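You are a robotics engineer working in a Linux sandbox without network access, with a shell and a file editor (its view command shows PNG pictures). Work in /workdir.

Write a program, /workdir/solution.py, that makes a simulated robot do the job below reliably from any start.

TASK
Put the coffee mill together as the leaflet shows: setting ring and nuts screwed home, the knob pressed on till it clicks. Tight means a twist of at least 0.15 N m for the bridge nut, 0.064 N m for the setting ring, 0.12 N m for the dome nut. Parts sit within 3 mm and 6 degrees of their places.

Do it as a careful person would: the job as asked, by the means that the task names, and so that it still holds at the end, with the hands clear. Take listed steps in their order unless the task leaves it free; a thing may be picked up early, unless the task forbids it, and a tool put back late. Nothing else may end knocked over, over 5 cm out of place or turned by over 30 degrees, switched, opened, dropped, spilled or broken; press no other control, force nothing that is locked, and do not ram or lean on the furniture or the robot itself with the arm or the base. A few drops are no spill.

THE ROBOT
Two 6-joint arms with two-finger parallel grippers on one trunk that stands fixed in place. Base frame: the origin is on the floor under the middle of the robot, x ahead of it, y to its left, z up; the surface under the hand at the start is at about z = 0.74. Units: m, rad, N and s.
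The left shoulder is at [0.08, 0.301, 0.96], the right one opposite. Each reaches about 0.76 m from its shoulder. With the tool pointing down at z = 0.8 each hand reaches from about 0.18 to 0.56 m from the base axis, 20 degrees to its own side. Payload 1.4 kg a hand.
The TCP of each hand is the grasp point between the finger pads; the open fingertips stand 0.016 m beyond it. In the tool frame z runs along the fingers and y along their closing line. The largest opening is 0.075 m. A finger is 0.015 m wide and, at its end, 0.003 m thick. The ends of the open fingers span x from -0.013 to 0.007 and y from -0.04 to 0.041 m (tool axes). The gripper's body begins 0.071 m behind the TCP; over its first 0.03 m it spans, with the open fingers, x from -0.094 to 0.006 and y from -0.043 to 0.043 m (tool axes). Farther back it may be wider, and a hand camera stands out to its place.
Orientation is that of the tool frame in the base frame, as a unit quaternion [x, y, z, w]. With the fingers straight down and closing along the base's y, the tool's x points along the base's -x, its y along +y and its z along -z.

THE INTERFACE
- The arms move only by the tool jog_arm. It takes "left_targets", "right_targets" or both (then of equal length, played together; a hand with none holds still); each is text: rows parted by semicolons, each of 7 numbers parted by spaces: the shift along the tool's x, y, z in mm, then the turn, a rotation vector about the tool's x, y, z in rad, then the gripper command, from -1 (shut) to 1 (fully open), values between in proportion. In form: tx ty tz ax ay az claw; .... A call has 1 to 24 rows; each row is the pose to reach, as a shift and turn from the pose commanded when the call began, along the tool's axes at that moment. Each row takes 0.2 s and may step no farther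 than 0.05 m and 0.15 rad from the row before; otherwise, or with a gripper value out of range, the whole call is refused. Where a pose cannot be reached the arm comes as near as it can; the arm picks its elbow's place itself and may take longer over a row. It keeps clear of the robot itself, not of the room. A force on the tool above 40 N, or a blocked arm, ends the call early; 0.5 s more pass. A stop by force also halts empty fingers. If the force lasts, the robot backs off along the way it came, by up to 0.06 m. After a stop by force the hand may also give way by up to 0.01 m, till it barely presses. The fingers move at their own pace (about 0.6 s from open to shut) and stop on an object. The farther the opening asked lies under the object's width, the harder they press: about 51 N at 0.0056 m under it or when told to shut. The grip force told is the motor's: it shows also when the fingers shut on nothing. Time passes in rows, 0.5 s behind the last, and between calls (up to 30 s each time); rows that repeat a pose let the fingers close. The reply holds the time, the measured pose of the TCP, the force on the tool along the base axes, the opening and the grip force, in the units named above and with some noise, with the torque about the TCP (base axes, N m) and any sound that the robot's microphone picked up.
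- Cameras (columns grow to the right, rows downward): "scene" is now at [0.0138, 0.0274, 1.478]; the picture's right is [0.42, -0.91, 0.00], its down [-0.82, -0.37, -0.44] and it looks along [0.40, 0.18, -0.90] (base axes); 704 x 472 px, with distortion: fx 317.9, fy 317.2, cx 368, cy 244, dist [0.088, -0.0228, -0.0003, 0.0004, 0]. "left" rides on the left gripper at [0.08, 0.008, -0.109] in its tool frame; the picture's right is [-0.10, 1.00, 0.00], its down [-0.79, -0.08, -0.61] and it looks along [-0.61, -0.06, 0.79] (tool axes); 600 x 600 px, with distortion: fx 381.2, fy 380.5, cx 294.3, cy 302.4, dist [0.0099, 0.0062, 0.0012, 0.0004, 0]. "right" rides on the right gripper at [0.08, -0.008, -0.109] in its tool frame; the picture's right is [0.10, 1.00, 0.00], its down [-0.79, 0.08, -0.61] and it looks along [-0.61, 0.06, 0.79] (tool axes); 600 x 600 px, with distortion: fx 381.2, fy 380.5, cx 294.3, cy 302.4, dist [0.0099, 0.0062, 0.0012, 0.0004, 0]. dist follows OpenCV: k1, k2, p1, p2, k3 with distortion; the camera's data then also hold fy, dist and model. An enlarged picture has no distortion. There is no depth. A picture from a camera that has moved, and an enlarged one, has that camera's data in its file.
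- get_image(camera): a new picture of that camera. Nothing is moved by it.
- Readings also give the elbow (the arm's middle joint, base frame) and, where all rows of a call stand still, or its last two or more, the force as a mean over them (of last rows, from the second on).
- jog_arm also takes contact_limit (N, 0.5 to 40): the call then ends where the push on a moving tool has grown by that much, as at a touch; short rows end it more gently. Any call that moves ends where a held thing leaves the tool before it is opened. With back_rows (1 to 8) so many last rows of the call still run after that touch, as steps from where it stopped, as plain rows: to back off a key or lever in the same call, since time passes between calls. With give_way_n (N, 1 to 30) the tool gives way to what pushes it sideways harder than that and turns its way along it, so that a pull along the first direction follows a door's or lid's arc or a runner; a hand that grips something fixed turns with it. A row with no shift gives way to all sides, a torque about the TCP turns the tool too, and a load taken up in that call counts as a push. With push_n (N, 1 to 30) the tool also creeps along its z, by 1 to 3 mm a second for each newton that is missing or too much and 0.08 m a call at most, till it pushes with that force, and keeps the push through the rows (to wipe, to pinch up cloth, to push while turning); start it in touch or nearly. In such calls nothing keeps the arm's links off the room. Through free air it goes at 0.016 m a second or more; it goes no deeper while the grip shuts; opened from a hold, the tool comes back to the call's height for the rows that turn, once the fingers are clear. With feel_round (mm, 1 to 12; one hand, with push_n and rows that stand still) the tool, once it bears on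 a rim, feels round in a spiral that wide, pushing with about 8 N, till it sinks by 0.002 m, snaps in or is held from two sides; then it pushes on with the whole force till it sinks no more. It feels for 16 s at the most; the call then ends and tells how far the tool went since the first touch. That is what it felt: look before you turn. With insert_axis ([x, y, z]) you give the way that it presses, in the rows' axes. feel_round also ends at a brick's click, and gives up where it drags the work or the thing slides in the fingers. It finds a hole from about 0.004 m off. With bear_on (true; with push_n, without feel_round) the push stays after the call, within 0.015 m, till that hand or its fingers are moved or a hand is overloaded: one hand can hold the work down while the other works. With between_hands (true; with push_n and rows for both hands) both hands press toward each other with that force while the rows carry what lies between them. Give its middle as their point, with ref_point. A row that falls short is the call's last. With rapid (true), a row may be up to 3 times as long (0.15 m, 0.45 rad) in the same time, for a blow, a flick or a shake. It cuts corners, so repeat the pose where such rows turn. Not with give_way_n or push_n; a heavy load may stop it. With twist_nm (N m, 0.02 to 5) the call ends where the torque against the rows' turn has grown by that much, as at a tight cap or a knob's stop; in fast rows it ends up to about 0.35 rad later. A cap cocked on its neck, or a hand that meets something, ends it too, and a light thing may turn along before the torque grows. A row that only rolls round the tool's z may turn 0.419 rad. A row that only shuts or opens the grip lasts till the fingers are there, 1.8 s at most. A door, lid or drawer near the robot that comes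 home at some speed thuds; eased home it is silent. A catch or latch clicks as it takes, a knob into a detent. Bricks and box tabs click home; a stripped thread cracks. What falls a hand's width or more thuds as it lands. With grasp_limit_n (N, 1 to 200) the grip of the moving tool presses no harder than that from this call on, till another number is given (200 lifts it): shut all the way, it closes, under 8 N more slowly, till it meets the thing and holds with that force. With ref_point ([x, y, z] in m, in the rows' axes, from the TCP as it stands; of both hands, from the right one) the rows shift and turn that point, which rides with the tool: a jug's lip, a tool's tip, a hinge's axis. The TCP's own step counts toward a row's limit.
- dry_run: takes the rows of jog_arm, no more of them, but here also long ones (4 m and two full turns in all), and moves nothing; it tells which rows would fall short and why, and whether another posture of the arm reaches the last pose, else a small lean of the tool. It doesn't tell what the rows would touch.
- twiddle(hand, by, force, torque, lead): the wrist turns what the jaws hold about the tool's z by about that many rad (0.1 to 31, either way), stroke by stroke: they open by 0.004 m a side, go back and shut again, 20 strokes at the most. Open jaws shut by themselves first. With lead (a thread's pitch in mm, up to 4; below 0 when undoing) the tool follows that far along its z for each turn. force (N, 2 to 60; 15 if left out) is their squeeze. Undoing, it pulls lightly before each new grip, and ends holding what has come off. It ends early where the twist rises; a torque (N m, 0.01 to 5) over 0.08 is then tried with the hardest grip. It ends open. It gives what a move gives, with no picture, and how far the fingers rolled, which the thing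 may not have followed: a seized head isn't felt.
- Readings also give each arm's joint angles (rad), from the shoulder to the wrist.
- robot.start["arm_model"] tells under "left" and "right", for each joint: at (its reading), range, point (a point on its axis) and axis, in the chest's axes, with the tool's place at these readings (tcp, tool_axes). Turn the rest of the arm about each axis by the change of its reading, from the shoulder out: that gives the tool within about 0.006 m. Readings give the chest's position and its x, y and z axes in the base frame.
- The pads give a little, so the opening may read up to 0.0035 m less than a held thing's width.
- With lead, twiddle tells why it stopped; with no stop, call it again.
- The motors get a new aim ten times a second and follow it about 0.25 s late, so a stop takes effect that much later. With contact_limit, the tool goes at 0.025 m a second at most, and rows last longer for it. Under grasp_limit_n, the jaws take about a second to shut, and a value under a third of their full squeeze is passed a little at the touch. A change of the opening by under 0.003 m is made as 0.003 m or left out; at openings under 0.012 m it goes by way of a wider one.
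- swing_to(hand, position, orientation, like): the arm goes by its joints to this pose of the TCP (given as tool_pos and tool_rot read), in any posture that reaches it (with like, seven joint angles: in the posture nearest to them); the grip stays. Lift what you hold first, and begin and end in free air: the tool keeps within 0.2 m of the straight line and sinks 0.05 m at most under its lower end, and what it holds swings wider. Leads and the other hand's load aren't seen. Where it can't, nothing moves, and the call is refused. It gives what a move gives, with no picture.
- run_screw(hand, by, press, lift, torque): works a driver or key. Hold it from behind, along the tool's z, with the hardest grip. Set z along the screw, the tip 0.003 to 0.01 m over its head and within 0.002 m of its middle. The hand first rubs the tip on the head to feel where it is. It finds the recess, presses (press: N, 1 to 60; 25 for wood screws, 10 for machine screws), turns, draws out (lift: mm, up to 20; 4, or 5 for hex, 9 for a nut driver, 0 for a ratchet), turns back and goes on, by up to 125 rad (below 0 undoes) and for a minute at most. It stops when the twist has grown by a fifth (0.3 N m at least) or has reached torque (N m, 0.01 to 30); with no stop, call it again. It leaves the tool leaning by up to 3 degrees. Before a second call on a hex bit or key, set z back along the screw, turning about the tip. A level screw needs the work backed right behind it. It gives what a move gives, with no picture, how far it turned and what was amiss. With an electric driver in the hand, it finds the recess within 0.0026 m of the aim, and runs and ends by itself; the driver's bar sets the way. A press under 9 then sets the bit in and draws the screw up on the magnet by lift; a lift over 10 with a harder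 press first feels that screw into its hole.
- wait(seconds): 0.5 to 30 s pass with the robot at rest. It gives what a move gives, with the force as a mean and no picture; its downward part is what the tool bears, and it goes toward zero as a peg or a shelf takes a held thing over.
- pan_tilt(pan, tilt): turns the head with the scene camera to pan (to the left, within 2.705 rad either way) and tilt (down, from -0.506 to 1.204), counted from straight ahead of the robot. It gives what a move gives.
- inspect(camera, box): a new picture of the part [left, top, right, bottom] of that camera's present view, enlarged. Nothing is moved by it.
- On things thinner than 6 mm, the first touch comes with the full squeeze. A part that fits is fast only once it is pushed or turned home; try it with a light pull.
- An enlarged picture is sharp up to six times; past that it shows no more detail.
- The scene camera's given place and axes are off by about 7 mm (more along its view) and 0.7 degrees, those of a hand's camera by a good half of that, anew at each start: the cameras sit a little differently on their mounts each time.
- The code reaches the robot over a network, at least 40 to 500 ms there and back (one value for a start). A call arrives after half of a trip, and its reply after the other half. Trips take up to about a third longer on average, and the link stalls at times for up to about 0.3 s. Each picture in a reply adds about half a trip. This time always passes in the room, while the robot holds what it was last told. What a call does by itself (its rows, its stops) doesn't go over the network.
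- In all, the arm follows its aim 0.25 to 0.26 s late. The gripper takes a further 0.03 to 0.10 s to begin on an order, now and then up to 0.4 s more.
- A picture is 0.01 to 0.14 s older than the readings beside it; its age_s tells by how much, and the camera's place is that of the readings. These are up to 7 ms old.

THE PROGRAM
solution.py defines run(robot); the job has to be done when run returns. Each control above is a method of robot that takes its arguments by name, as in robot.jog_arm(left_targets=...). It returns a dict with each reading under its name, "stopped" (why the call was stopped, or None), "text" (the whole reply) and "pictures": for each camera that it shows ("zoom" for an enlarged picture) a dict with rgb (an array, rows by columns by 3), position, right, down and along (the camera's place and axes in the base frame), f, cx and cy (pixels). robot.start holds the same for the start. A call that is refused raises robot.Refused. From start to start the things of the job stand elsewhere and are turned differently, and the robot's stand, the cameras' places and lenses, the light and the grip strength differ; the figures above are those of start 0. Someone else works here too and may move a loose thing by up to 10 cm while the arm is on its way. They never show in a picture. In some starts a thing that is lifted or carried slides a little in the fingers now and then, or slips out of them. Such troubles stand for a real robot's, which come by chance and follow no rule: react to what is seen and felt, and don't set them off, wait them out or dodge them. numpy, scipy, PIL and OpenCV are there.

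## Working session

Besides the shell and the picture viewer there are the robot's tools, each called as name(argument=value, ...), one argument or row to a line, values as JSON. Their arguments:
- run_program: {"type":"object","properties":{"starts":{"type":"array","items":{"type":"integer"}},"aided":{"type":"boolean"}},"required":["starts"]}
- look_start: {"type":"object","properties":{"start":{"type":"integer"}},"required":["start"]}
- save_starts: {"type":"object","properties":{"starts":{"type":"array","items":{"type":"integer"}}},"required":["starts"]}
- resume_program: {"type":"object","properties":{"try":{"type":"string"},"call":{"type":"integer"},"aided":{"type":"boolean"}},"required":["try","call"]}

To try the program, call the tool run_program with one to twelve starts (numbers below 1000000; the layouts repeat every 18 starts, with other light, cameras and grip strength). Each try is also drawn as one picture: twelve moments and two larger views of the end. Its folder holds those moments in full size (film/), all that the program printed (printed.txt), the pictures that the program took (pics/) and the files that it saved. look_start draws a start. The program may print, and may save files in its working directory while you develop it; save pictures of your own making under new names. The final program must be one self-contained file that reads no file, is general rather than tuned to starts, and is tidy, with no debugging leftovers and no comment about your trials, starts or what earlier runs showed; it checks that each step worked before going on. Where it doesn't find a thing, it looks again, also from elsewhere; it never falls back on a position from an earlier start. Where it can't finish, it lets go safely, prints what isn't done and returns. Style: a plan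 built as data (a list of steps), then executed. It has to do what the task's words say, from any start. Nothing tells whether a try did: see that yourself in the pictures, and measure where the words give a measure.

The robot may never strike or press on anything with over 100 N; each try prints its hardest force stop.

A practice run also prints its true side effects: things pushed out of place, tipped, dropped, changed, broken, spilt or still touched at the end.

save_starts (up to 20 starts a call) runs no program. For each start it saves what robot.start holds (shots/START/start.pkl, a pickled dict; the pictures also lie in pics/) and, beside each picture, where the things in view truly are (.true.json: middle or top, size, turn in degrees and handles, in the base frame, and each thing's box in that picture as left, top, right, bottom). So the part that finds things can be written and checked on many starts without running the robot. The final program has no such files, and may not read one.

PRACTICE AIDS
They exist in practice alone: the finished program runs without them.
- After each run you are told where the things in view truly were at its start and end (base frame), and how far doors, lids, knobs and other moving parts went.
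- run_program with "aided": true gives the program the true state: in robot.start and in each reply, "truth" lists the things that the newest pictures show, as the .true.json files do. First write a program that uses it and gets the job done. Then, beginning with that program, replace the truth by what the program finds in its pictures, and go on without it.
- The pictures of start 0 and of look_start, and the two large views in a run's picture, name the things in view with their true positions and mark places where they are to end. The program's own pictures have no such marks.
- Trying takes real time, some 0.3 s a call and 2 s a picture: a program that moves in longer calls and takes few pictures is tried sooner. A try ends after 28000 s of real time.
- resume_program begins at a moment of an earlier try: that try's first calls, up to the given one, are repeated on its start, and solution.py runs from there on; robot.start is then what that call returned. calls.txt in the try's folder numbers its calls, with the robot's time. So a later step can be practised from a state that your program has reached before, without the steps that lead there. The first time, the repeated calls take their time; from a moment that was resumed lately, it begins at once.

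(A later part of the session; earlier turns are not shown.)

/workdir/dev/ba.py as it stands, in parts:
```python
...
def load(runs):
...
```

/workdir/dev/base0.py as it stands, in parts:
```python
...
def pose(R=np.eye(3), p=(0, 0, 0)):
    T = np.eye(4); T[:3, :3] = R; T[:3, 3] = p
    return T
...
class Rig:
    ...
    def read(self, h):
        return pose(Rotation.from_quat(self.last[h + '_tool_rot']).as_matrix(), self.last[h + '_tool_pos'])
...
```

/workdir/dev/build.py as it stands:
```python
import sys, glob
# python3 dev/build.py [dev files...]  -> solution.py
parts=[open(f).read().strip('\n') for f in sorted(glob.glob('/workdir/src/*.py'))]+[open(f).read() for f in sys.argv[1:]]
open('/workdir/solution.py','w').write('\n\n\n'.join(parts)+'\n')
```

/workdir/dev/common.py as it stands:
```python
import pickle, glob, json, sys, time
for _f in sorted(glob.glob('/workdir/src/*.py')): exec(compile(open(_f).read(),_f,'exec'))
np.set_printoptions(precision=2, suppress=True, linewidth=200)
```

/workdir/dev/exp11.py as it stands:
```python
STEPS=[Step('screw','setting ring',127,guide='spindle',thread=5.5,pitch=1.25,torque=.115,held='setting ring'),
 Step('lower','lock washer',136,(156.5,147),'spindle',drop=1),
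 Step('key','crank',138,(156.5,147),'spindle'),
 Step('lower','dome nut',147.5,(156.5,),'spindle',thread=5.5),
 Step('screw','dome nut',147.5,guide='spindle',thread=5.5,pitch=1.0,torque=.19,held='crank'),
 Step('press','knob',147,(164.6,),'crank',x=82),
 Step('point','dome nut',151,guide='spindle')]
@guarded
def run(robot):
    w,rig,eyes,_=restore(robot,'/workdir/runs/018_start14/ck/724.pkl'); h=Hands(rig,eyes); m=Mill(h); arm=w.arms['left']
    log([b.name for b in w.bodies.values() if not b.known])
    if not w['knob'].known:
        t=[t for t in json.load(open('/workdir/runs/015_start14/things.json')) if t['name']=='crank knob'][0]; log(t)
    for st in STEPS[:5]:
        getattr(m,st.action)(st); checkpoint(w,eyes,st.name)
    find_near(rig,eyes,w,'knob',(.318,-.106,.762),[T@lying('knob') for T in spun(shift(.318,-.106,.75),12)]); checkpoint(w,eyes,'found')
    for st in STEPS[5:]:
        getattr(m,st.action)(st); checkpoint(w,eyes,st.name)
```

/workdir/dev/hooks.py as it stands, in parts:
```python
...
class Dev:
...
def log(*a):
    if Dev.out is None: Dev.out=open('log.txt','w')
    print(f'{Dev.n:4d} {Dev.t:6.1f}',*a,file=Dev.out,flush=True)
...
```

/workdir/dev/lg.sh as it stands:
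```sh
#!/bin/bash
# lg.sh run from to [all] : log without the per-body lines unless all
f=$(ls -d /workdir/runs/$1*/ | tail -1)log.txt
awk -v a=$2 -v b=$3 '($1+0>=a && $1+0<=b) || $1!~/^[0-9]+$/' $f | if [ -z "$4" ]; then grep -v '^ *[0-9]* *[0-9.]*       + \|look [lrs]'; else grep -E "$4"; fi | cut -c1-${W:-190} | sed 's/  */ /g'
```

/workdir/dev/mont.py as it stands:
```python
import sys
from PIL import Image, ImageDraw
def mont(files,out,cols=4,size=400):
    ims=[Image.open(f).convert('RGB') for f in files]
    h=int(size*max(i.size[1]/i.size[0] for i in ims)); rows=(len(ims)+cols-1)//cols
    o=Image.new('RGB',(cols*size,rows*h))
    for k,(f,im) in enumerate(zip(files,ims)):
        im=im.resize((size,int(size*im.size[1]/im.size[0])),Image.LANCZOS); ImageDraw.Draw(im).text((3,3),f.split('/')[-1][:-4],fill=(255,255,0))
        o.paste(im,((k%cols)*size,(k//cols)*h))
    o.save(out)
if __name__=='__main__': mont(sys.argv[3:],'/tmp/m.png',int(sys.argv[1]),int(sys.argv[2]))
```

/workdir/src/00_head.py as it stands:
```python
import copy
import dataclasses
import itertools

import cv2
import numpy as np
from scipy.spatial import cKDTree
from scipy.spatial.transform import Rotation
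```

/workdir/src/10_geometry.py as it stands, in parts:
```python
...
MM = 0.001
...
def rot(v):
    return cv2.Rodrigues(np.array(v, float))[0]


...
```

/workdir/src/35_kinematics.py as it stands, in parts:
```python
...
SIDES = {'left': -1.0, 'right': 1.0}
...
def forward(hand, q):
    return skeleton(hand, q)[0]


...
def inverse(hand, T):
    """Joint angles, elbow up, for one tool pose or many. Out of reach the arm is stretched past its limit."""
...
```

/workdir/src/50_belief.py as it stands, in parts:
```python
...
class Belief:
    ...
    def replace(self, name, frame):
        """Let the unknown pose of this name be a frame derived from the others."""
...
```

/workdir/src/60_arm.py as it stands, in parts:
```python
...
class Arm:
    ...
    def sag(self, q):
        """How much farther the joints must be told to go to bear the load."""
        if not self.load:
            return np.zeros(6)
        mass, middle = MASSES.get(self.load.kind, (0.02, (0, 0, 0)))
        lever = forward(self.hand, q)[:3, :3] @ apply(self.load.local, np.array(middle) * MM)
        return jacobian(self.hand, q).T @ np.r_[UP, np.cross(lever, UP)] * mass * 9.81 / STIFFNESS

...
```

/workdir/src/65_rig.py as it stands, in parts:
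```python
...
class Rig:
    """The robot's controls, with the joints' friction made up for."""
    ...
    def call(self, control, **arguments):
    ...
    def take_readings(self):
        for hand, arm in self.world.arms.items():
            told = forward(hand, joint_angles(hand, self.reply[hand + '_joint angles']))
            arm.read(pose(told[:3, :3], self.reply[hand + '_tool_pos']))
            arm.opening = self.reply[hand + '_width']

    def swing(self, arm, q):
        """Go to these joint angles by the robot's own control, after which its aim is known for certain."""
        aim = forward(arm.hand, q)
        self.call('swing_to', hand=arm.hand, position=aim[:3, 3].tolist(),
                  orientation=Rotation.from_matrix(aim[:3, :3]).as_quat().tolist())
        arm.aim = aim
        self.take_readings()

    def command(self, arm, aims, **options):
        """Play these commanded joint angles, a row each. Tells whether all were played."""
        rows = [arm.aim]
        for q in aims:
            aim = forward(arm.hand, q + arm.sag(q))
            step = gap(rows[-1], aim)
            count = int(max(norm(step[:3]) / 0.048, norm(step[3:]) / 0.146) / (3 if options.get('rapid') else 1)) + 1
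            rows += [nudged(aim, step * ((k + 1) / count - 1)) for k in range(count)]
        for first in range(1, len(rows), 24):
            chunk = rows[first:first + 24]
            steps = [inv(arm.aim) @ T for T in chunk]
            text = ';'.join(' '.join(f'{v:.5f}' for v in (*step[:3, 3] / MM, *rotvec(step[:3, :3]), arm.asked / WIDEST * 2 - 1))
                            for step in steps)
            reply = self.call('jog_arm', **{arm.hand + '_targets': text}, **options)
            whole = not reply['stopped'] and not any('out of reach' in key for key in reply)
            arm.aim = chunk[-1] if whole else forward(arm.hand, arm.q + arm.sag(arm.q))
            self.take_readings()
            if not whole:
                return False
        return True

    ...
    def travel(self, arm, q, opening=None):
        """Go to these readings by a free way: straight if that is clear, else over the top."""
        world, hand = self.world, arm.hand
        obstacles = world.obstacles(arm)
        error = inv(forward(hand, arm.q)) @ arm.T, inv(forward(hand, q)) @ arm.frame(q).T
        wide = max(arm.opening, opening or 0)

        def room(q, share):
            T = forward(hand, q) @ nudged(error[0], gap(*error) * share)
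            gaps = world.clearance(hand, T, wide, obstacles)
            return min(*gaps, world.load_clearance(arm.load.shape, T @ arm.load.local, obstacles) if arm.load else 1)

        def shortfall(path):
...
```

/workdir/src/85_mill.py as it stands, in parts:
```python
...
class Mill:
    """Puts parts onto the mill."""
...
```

View /tmp/m.png

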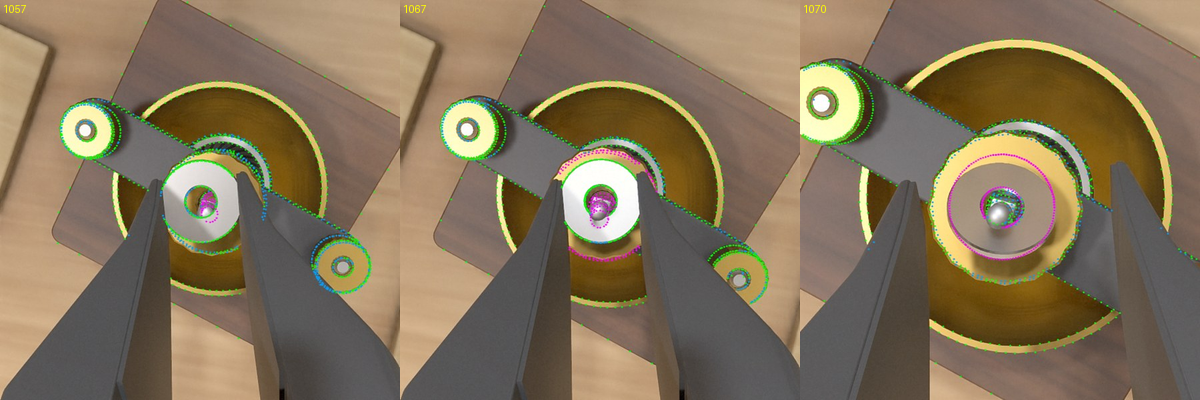

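```bash
cd /workdir; W=140 dev/lg.sh 023 950 1032 'lock washer|settle' | grep -v ROUTE; python3 dev/mont.py 4 330 $(ls runs/023_start14/ov/09[5-9]*.jpg | tail -8)
```

```text
 951 1737.8 settle False 7 [11.2 -2.3 4.3 -0.8 -2. -0.2] -> [ 4.9 -0.4 3.1 -0.1 -0.9 -0.1]
 953 1739.2 + lock washer n236 q0.80 s 5.2 mv [ 0.6 -1.5 -0.6 0. -0. 0. ] err -1.0 -0.4 -0.1 tilt 0.0/0
 960 1746.3 settle False 7 [ 4.4 -2.2 0.1 -0.1 -0.9 0.1] -> [ 1.5 0.2 0.7 0.3 -0.2 -0.4]
 961 1748.2 took lock washer 0.0221 34.3 [-1. 0. 1. -0.1 -0. 0. ]
 963 1750.0 + lock washer n205 q0.76 s 1.4 mv [ 0. 0.9 -0.2 0.3 -0.2 -0.1] err -2.1 -0.5 0.5 tilt 1.3/2
 965 1756.6 SLIDE? lock washer
 965 1756.6 + lock washer n165 q0.86 s 1.2 mv [ 0. 0.6 2.1 -8.8 0.3 0.4] err -0.6 0.7 -1.9 tilt 3.9/2
 967 1759.3 SLIDE? lock washer
 967 1759.3 + lock washer n201 q0.61 s 0.8 mv [-0.1 -0.8 1.3 3.2 1.2 0.5] err -0.3 1.1 -2.8 tilt 5.2/7
 974 1766.7 settle False 7 [ 9.5 0.6 1.7 -0.4 -5.4 0. ] -> [ 2.3 0.4 0.7 -0.1 -0.7 -0.1]
 975 1766.7 + lock washer n201 q0.79 s 3.9 mv [ 0. 0. 1. 1.9 -0.2 -0.2] err -0.7 0.9 -2.8 tilt 1.8/2
 982 1774.0 settle False 7 [ 1.7 -0.2 1. 0.2 -1.9 0. ] -> [ 0.6 0.1 0.4 0.1 -0.5 -0.3]
 983 1774.0 + lock washer n205 q0.82 s 0.8 mv [-0. 0. 0.1 0.9 -0.4 -0.1] err -0.6 1.2 -3.2 tilt 1.0/0
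 990 1781.4 settle False 7 [ 0.7 0.5 0.3 0.4 -0.8 0. ] -> [ 3.2 -1.5 -0.6 -0. -1.1 -0.4]
 991 1781.4 + lock washer n203 q0.75 s 0.3 mv [-0. 0. -0.1 0.6 -0.2 -0. ] err -0.3 0.7 -3.0 tilt 1.2/0
 998 1788.9 settle False 7 [ 3.4 -1. -0.7 0.2 -1.2 0. ] -> [ 1.4 0.8 0.3 0.4 -0.7 -0.3]
 998 1788.9 LINED lock washer [ 1.4 0.8 0.3 0.4 -0.7 0. ] z 158.7
1001 1792.2 + lock washer n196 q0.71 s 3.6 mv [ 0. 0.1 1.1 -6.4 0.9 0.6] err 0.1 1.0 -2.8 tilt 1.9/5
1008 1799.6 settle False 7 [ 7. -1.2 1.9 -0.9 1.7 -0. ] -> [-0.1 0.9 -0. 0.2 -0.2 -0.1]
1009 1799.6 + lock washer n196 q0.70 s 0.6 mv [ 0. -0.1 1.2 -2.9 0.5 0.3] err 0.1 0.9 -3.6 tilt 0.9/3
1016 1807.0 settle False 7 [ 0. 0.9 -0.2 0. 0.8 -0. ] -> [ 2.8 -0.1 -1.1 0. -0. -0.3]
1017 1807.0 + lock washer n198 q0.69 s 0.2 mv [ 0. -0. 0.7 -1.8 0.5 0.3] err 0.5 1.2 -3.5 tilt 0.5/2
1022 1812.5 settle True 5 [ 2.6 -0.4 -1.4 -0.1 0.4 -0. ] -> [-0.3 0.5 0.5 0.1 0. 0. ]
1023 1812.5 + lock washer n200 q0.70 s 0.1 mv [ 0. -0. 0.5 -1.2 0.2 0.1] err -0.4 0.6 -3.6 tilt 0.5/2
1030 1820.0 settle False 7 [ 0.5 1.2 0.7 0.1 0.3 -0. ] -> [ 2.7 0.3 -0. 0.2 -0.7 -0.2]
1030 1820.0 LINED lock washer [ 2.7 0.3 -0. 0.2 -0.7 0. ] z 159.0
<run_path>.Lost: the lock washer is not seen on its seat
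```

View /tmp/m.png

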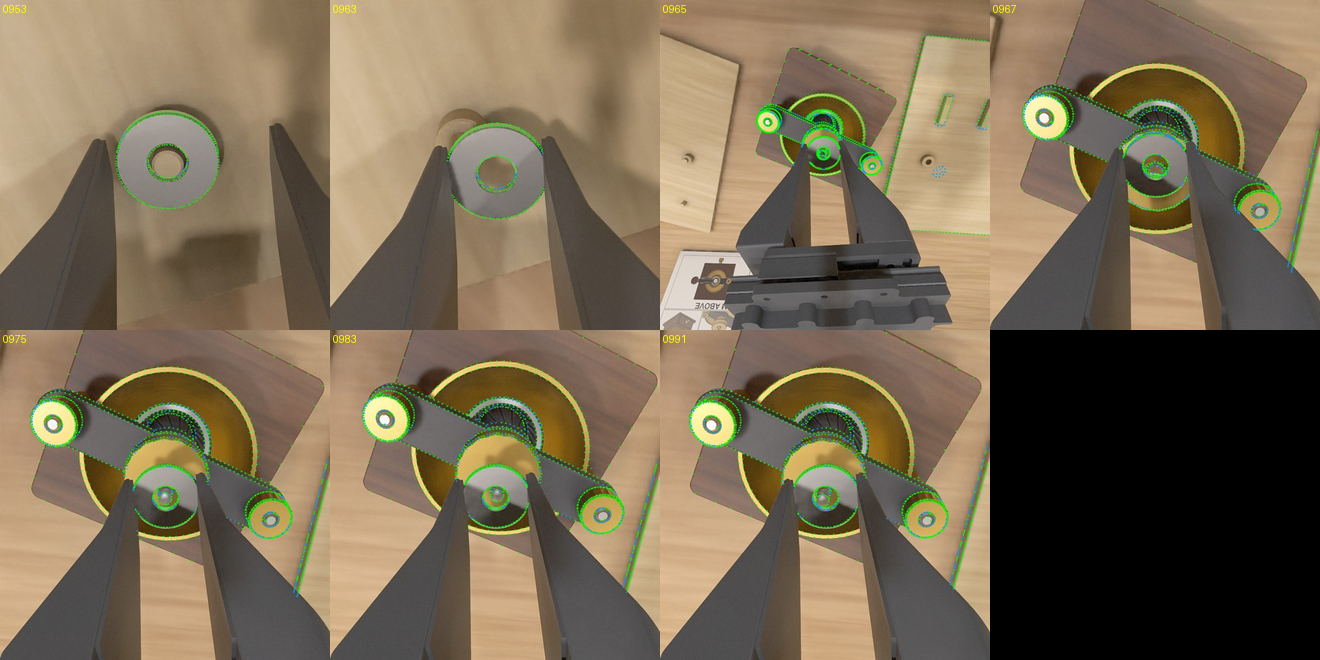

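```bash
cd /workdir; cat > dev/leads.py <<'E'
exec(open('/workdir/dev/common.py').read())
for run in sys.argv[3:]:
    c=pickle.load(open(glob.glob(f'/workdir/runs/{run}*/calls.pkl')[0],'rb')); hand=sys.argv[1]; L=[]
    for x,y in zip(c,c[1:]):
        r=x.get('reply',{})
        if r.get('stopped') or any('out of reach' in k for k in r) or x['name']=='swing_to': print(run,x['n'],x['name'],r.get('stopped'),[k[:60] for k in r if 'reach' in k])
        if hand+'_targets' in x['args']:
            q,aim=y['before'][hand]; L.append((inverse(hand,aim)-q)*1e3)
            if len(L)==int(sys.argv[2]): print(run,x['n'],np.median(L,0).round(0)); L=[]
E
python3 dev/leads.py left 30 018 023 | sed 's/  */ /g'; python3 dev/leads.py right 25 018 023 | sed 's/  */ /g'
```

```text
018 378 [ 1. 8. 4. -8. -4. 4.]
018 418 [ 2. 5. 4. -7. 2. 1.]
018 451 [ 1. -1. 3. -4. 2. -0.]
018 484 [-2. 2. 0. -2. 2. -3.]
018 500 jog_arm stopped in row 3 (left hand): the force on the tool passed its limit at 40 N (the readings are from after the stop); the commanded pose is now the measured one []
018 517 [ 2. -0. -0. -5. 1. 1.]
023 775 [ 0. 3. 2. -24. -13. 5.]
023 811 [ 1. -5. -8. -25. -8. 10.]
023 848 [ 1. -6. -3. -20. -7. 5.]
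023 885 [ 1. -11. -7. -20. -6. 7.]
023 922 [ 1. -7. -3. -21. -6. 6.]
023 966 [ 6. -7. -20. -6. -16. 11.]
023 1000 [ 3. -7. -4. -24. -10. 4.]
023 1035 [ 4. -5. -7. -19. -6. 7.]
023 1069 [ 5. 20. -9. -144. -34. 6.]
018 500 jog_arm stopped in row 3 (left hand): the force on the tool passed its limit at 40 N (the readings are from after the stop); the commanded pose is now the measured one []
018 576 [ -7. -2. 5. -6. -12. -3.]
018 606 [ -8. -11. 5. -6. -12. -3.]
018 642 [-10. 0. 2. -7. -11. -3.]
018 671 [ -9. -11. -2. -6. -14. 1.]
018 701 [ -8. 1. 2. -5. -14. -1.]
023 896 [-4. 17. 10. 17. 2. 9.]
```

```bash
cd /workdir; cat > /tmp/a.py <<'E'
exec(open('/workdir/dev/common.py').read())
def show(run,ns):
  c=pickle.load(open(glob.glob(f'/workdir/runs/{run}*/calls.pkl')[0],'rb'))
  for x,y in zip(c,c[1:]):
    if x['n'] in ns and x['name']=='jog_arm':
        print(run,x['n'],[k[0]+str(len(v.split(';'))) for k,v in x['args'].items() if 'targets' in k],*[((inverse(h,y['before'][h][1])-y['before'][h][0])*1e3).round(0) for h in SIDES],y['before']['left'][0].round(3))
show('018',[499,500,501,502,503,536,537,538,539,540,541,542,543,544,545,546,547,548,700,723]); show('023',[725,726,735,736,737,738,739,740,741,742,743,744])
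E
python3 /tmp/a.py | sed 's/  */ /g; s/\. / /g'
```

```text
018 499 ['l24'] [-5 9 -5 6 -9 19.] [ 1 9 2 -4 5 6.] [-0.39 0.3 1.9 0.93 0.02 0.02]
018 500 ['l23'] [0 0 0 0 0 0.] [-1 8 3 -6 4 6.] [-0.4 0.3 1.89 0.91 0.02 0.1 ]
018 501 ['l2'] [-0 -1 1 -2 -0 -0.] [-1 8 3 -6 4 6.] [-0.4 0.31 1.89 0.91 0.02 0.1 ]
018 502 ['l1'] [ 2 0 -0 -5 2 2.] [-1 8 3 -6 4 6.] [-0.4 0.3 1.89 0.92 0.01 0.1 ]
018 503 ['l24'] [ 6 7 -10 -1 5 -4.] [-1 8 3 -6 4 6.] [-0.45 0.29 1.92 0.93 0.02 0.41]
018 536 ['l2'] [ -7 25 -0 -7 -14 35.] [-1 8 3 -6 4 6.] [-0.38 0.3 1.92 0.91 0.02 0.01]
018 537 ['l2'] [ -8 23 2 -8 -15 45.] [-1 8 3 -6 4 6.] [-0.39 0.3 1.91 0.91 0.02 0.03]
018 538 ['l2'] [ -9 23 2 -8 -12 60.] [-1 8 3 -6 4 6.] [-0.39 0.3 1.91 0.91 0.02 0.04]
018 539 ['l2'] [-1 1 0 -0 -3 1.] [-1 8 3 -6 4 6.] [-0.39 0.3 1.91 0.91 0.02 0.04]
018 540 ['l1'] [-1 -0 -2 -5 -2 1.] [-1 8 3 -6 4 6.] [-0.39 0.3 1.92 0.92 0.02 0.04]
018 541 ['l6'] [ -1 -16 -17 -13 -2 1.] [-1 8 3 -6 4 6.] [-0.39 0.26 1.83 1.07 0.02 0.04]
018 543 ['l23'] [ 7 -8 27 -20 29 -4.] [-1 8 3 -6 4 6.] [ 1.5 -0.1 1.83 1.32 -0.04 -0 ]
018 544 ['r24'] [ 7 -9 28 -21 29 -4.] [ -1 22 -11 -9 -12 -8.] [ 1.5 -0.1 1.83 1.32 -0.04 -0 ]
018 545 ['r20'] [ 7 -9 28 -21 29 -4.] [ -3 19 -2 -14 -15 -11.] [ 1.5 -0.1 1.83 1.32 -0.04 -0 ]
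018 547 ['r1'] [ 7 -9 28 -21 29 -4.] [ -5 16 14 -16 -11 -3.] [ 1.5 -0.1 1.83 1.32 -0.04 -0 ]
018 700 ['r1'] [ 7 -8 27 -20 29 -4.] [-11 -16 8 -8 -12 -3.] [ 1.5 -0.1 1.83 1.32 -0.04 -0 ]
018 723 ['r5'] [ 7 -8 27 -20 29 -4.] [-15 -18 -21 17 -12 -11.] [ 1.5 -0.1 1.83 1.32 -0.04 -0 ]
023 725 ['r24'] [ 5 -8 27 -20 29 -6.] [-11 -19 22 -24 4 14.] [ 1.5 -0.1 1.83 1.32 -0.04 -0 ]
023 726 ['r17'] [ 5 -8 27 -20 29 -6.] [-14 16 4 -18 -6 3.] [ 1.5 -0.1 1.83 1.32 -0.04 -0 ]
023 735 ['r1'] [ 5 -8 27 -20 29 -6.] [ -6 7 -3 -15 0 14.] [ 1.5 -0.1 1.83 1.32 -0.04 -0 ]
023 736 ['r1'] [ 5 -8 27 -20 29 -6.] [ -5 5 -3 -10 1 14.] [ 1.5 -0.1 1.83 1.32 -0.04 -0 ]
023 737 ['l23'] [ -3 10 -20 -21 -4 5.] [ -5 5 -3 -10 1 14.] [-0.46 0.23 1.76 1.18 0.04 -0.66]
023 739 ['l8'] [ -2 15 19 -59 -14 11.] [ -5 5 -3 -10 2 14.] [-0.46 0.26 1.84 1.08 0.04 -0.65]
023 740 ['r1'] [ -2 15 19 -59 -14 11.] [-2 16 13 36 -2 1.] [-0.46 0.26 1.84 1.08 0.04 -0.65]
023 742 ['l1'] [ -3 18 22 -86 -21 13.] [-4 17 12 34 -2 10.] [-0.46 0.26 1.84 1.06 0.04 -0.65]
023 743 ['l1'] [ -3 17 18 -106 -26 14.] [-3 16 13 34 -1 10.] [-0.47 0.25 1.86 1.05 0.03 -0.65]
023 744 ['l1'] [ -1 22 20 -130 -30 4.] [-3 16 12 34 -1 13.] [-0.47 0.25 1.86 1.05 0.03 -0.65]
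```

```bash
cd /workdir; cat > /tmp/a.py <<'E'
exec(open('/workdir/dev/common.py').read())
c=pickle.load(open(glob.glob(f'/workdir/runs/018*/calls.pkl')[0],'rb'))
for x in c:
    if x['n'] in (500,543): print({k:v for k,v in x['reply'].items() if k not in('truth','chest axes') and not k.startswith('right')})
    if x['n']==543:
        aim=x['before']['left'][1]
        for row in x['args']['left_targets'].split(';')[::3]:
            v=np.array(row.split(),float); print(inverse('left',aim@pose(rot(v[3:6]),v[:3]*MM)))
E
python3 /tmp/a.py; grep -E "^54[1-4] " runs/018_start14/calls.txt
```

```text
{'stopped': 'stopped in row 3 (left hand): the force on the tool passed its limit at 40 N (the readings are from after the stop); the commanded pose is now the measured one', 't': 1114.8, 'left_tool_pos': [0.3354, 0.1864, 0.8754], 'left_tool_rot': [0.248, 0.969, -0.01, 0.016], 'left_force': [3.4, -1.6, 0.1], 'left_ft_torque': [0.02, -0.12, -0.05], 'left_width': 0.018, 'left_grasp_force': 11.4, 'left_joint angles': [0.398, 0.305, 0.0, 1.89, 0.911, 1.555, -0.103], 'left_elbow': [0.1519, 0.261, 1.212], "left joints allow a turn about the tool's z of": [1.92, -2.269], 'chest position': [-0.0001, 0.0, 0.96], 'head pan, tilt': [0.152, 1.051], 'stops so far': '1, the hardest at 40 N', 'stopped in row 3 (left hand)': 'the force on the tool passed its limit at 40 N (the readings are from after the stop); the commanded pose is now the measured one'}
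{'stopped': None, 't': 1190.1, 'left_tool_pos': [0.0707, 0.5217, 1.0009], 'left_tool_rot': [-0.681, 0.731, 0.044, 0.022], 'left_force': [0.7, 1.9, -1.1], 'left_ft_torque': [0.01, -0.02, -0.03], 'left_width': 0.0304, 'left_grasp_force': 0.0, 'left_joint angles': [-1.497, -0.106, 0.0, 1.831, 1.325, 1.606, 0.002], 'left_elbow': [0.0592, 0.2922, 1.2231], "left joints allow a turn about the tool's z of": [2.094, -2.094], 'chest position': [-0.0001, 0.0, 0.96], 'head pan, tilt': [0.152, 1.051], 'stops so far': '1, the hardest at 40 N'}
[-0.36  0.24  1.83  1.08  0.02  0.04]
[-0.12  0.19  1.84  1.11  0.01  0.03]
[0.15 0.14 1.85 1.14 0.01 0.02]
[0.42 0.09 1.85 1.17 0.   0.02]
[0.69 0.04 1.85 1.21 0.   0.01]
[ 0.96 -0.01  1.85  1.24 -0.    0.01]
[ 1.23 -0.06  1.86  1.27 -0.   -0.  ]
[ 1.47 -0.11  1.86  1.3  -0.01 -0.  ]
541 1184.1 s jog_arm
542 1184.4 s inspect
543 1190.1 s jog_arm
544 1195.8 s jog_arm
```

```bash
cd /workdir; python3 - <<'E'
p='/workdir/src/65_rig.py'; s=open(p).read()
a=s.index("    def swing(self"); b=s.index("    def command(self")
s=s[:a]+'''    def anchor(self, arm):
        """Rows count from the robot's own aim, which it does not tell. Set that aim to where the arm stands."""
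        aim = forward(arm.hand, arm.q + arm.sag(arm.q))
        with contextlib.suppress(Trouble):
            self.call('swing_to', hand=arm.hand, position=aim[:3, 3].tolist(), like=self.reply[arm.hand + '_joint angles'],
                      orientation=Rotation.from_matrix(aim[:3, :3]).as_quat().tolist())
            arm.aim = aim
            self.take_readings()

'''+s[b:]
s=s.replace("""        world, hand = self.world, arm.hand
        obstacles = world.obstacles(arm)""","""        world, hand = self.world, arm.hand
        self.anchor(arm)
        obstacles = world.obstacles(arm)""")
open(p,'w').write(s)
p='/workdir/src/00_head.py'; s=open(p).read(); open(p,'w').write('import contextlib\n'+s)
p='/workdir/dev/hooks.py'; s=open(p).read()
s+='''_anchor=Rig.anchor
def anchor(self,arm):
    q,l,t=arm.q,arm.lead,Dev.t; _anchor(self,arm); log('ANCHOR',arm.hand,(l*1e3).round(0),((arm.q-q)*1e3).round(0),round(Dev.t-t,1))
Rig.anchor=anchor
'''
open(p,'w').write(s)
p='/workdir/dev/exp11.py'; s=open(p).read()
s=s.replace("018_start14/ck/724","023_start14/ck/935").replace("STEPS[:5]","STEPS[1:5]")
open(p,'w').write(s)
E
python3 dev/build.py dev/hooks.py dev/surv.py dev/exp11.py && python3 -c "import solution"
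```

```text
(no output)
```

resume_program(
  try="023_start14",
  call=935,
  aided=true,
)

```text
start 14: the program ran to its end; ended at 2382 s after 443 calls; force stops 0; side effects: none; picture: runs/024_start14/film.png
truly, at the start (base frame, m): mill case middle [0.307, 0.142, 0.804], turned -108.0 degrees; grounds drawer middle [0.404, 0.56, 0.77], turned 150.0 degrees; ring burr middle [0.45, 0.431, 0.759], turned -123.0 degrees; burr spindle middle [0.344, 0.369, 0.802], turned -119.0 degrees; mill funnel middle [0.271, 0.476, 0.768], turned -90.0 degrees; bearing bridge middle [0.289, 0.338, 0.763], turned -90.0 degrees; spindle bush middle [0.475, -0.077, 0.757], turned -106.0 degrees; thrust washer middle [0.454, -0.152, 0.76], turned -106.0 degrees; lock washer middle [0.39, -0.054, 0.76], turned -106.0 degrees; mill crank middle [0.359, -0.167, 0.772], turned -106.0 degrees; bridge nut middle [0.228, 0.398, 0.755], turned -27.0 degrees; setting ring middle [0.413, -0.2, 0.754], turned 130.0 degrees; dome nut middle [0.263, -0.094, 0.758], turned 11.0 degrees; crank knob middle [0.318, -0.106, 0.762], turned 146.0 degrees; burr parts board middle [0.355, 0.4, 0.749], turned -90.0 degrees; crank parts board middle [0.361, -0.141, 0.752], turned -106.0 degrees
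truly, at the end (base frame, m): mill case middle [0.311, 0.144, 0.804], turned -109.0 degrees; grounds drawer middle [0.404, 0.56, 0.77], turned 150.0 degrees; ring burr middle [0.311, 0.144, 0.811], turned -138.0 degrees; mill funnel middle [0.311, 0.144, 0.83], turned -154.0 degrees; bearing bridge middle [0.311, 0.144, 0.852], turned -110.0 degrees; mill crank middle [0.275, 0.129, 0.892], turned -158.0 degrees; bridge nut middle [0.294, 0.096, 0.862], turned -139.0 degrees; bridge nut middle [0.328, 0.192, 0.862], turned 46.0 degrees; setting ring middle [0.311, 0.144, 0.871], turned -100.0 degrees; dome nut middle [0.311, 0.144, 0.897], turned -104.0 degrees; crank knob middle [0.235, 0.114, 0.906], turned 41.0 degrees; burr parts board middle [0.355, 0.4, 0.749], turned -90.0 degrees; crank parts board middle [0.362, -0.141, 0.752], turned -106.0 degrees; mill leaflet middle [0.685, 0.101, 0.873], turned -88.0 degrees
 in new
    r=old(self,*a,**k); f(self,r,*a,**k); return r
  File "solution.py", line 1786, in press
    raise Trouble(f'the {body.name} has not clicked')
<run_path>.Trouble: the knob has not clicked

1378 cpu 38 t 2381.2
```

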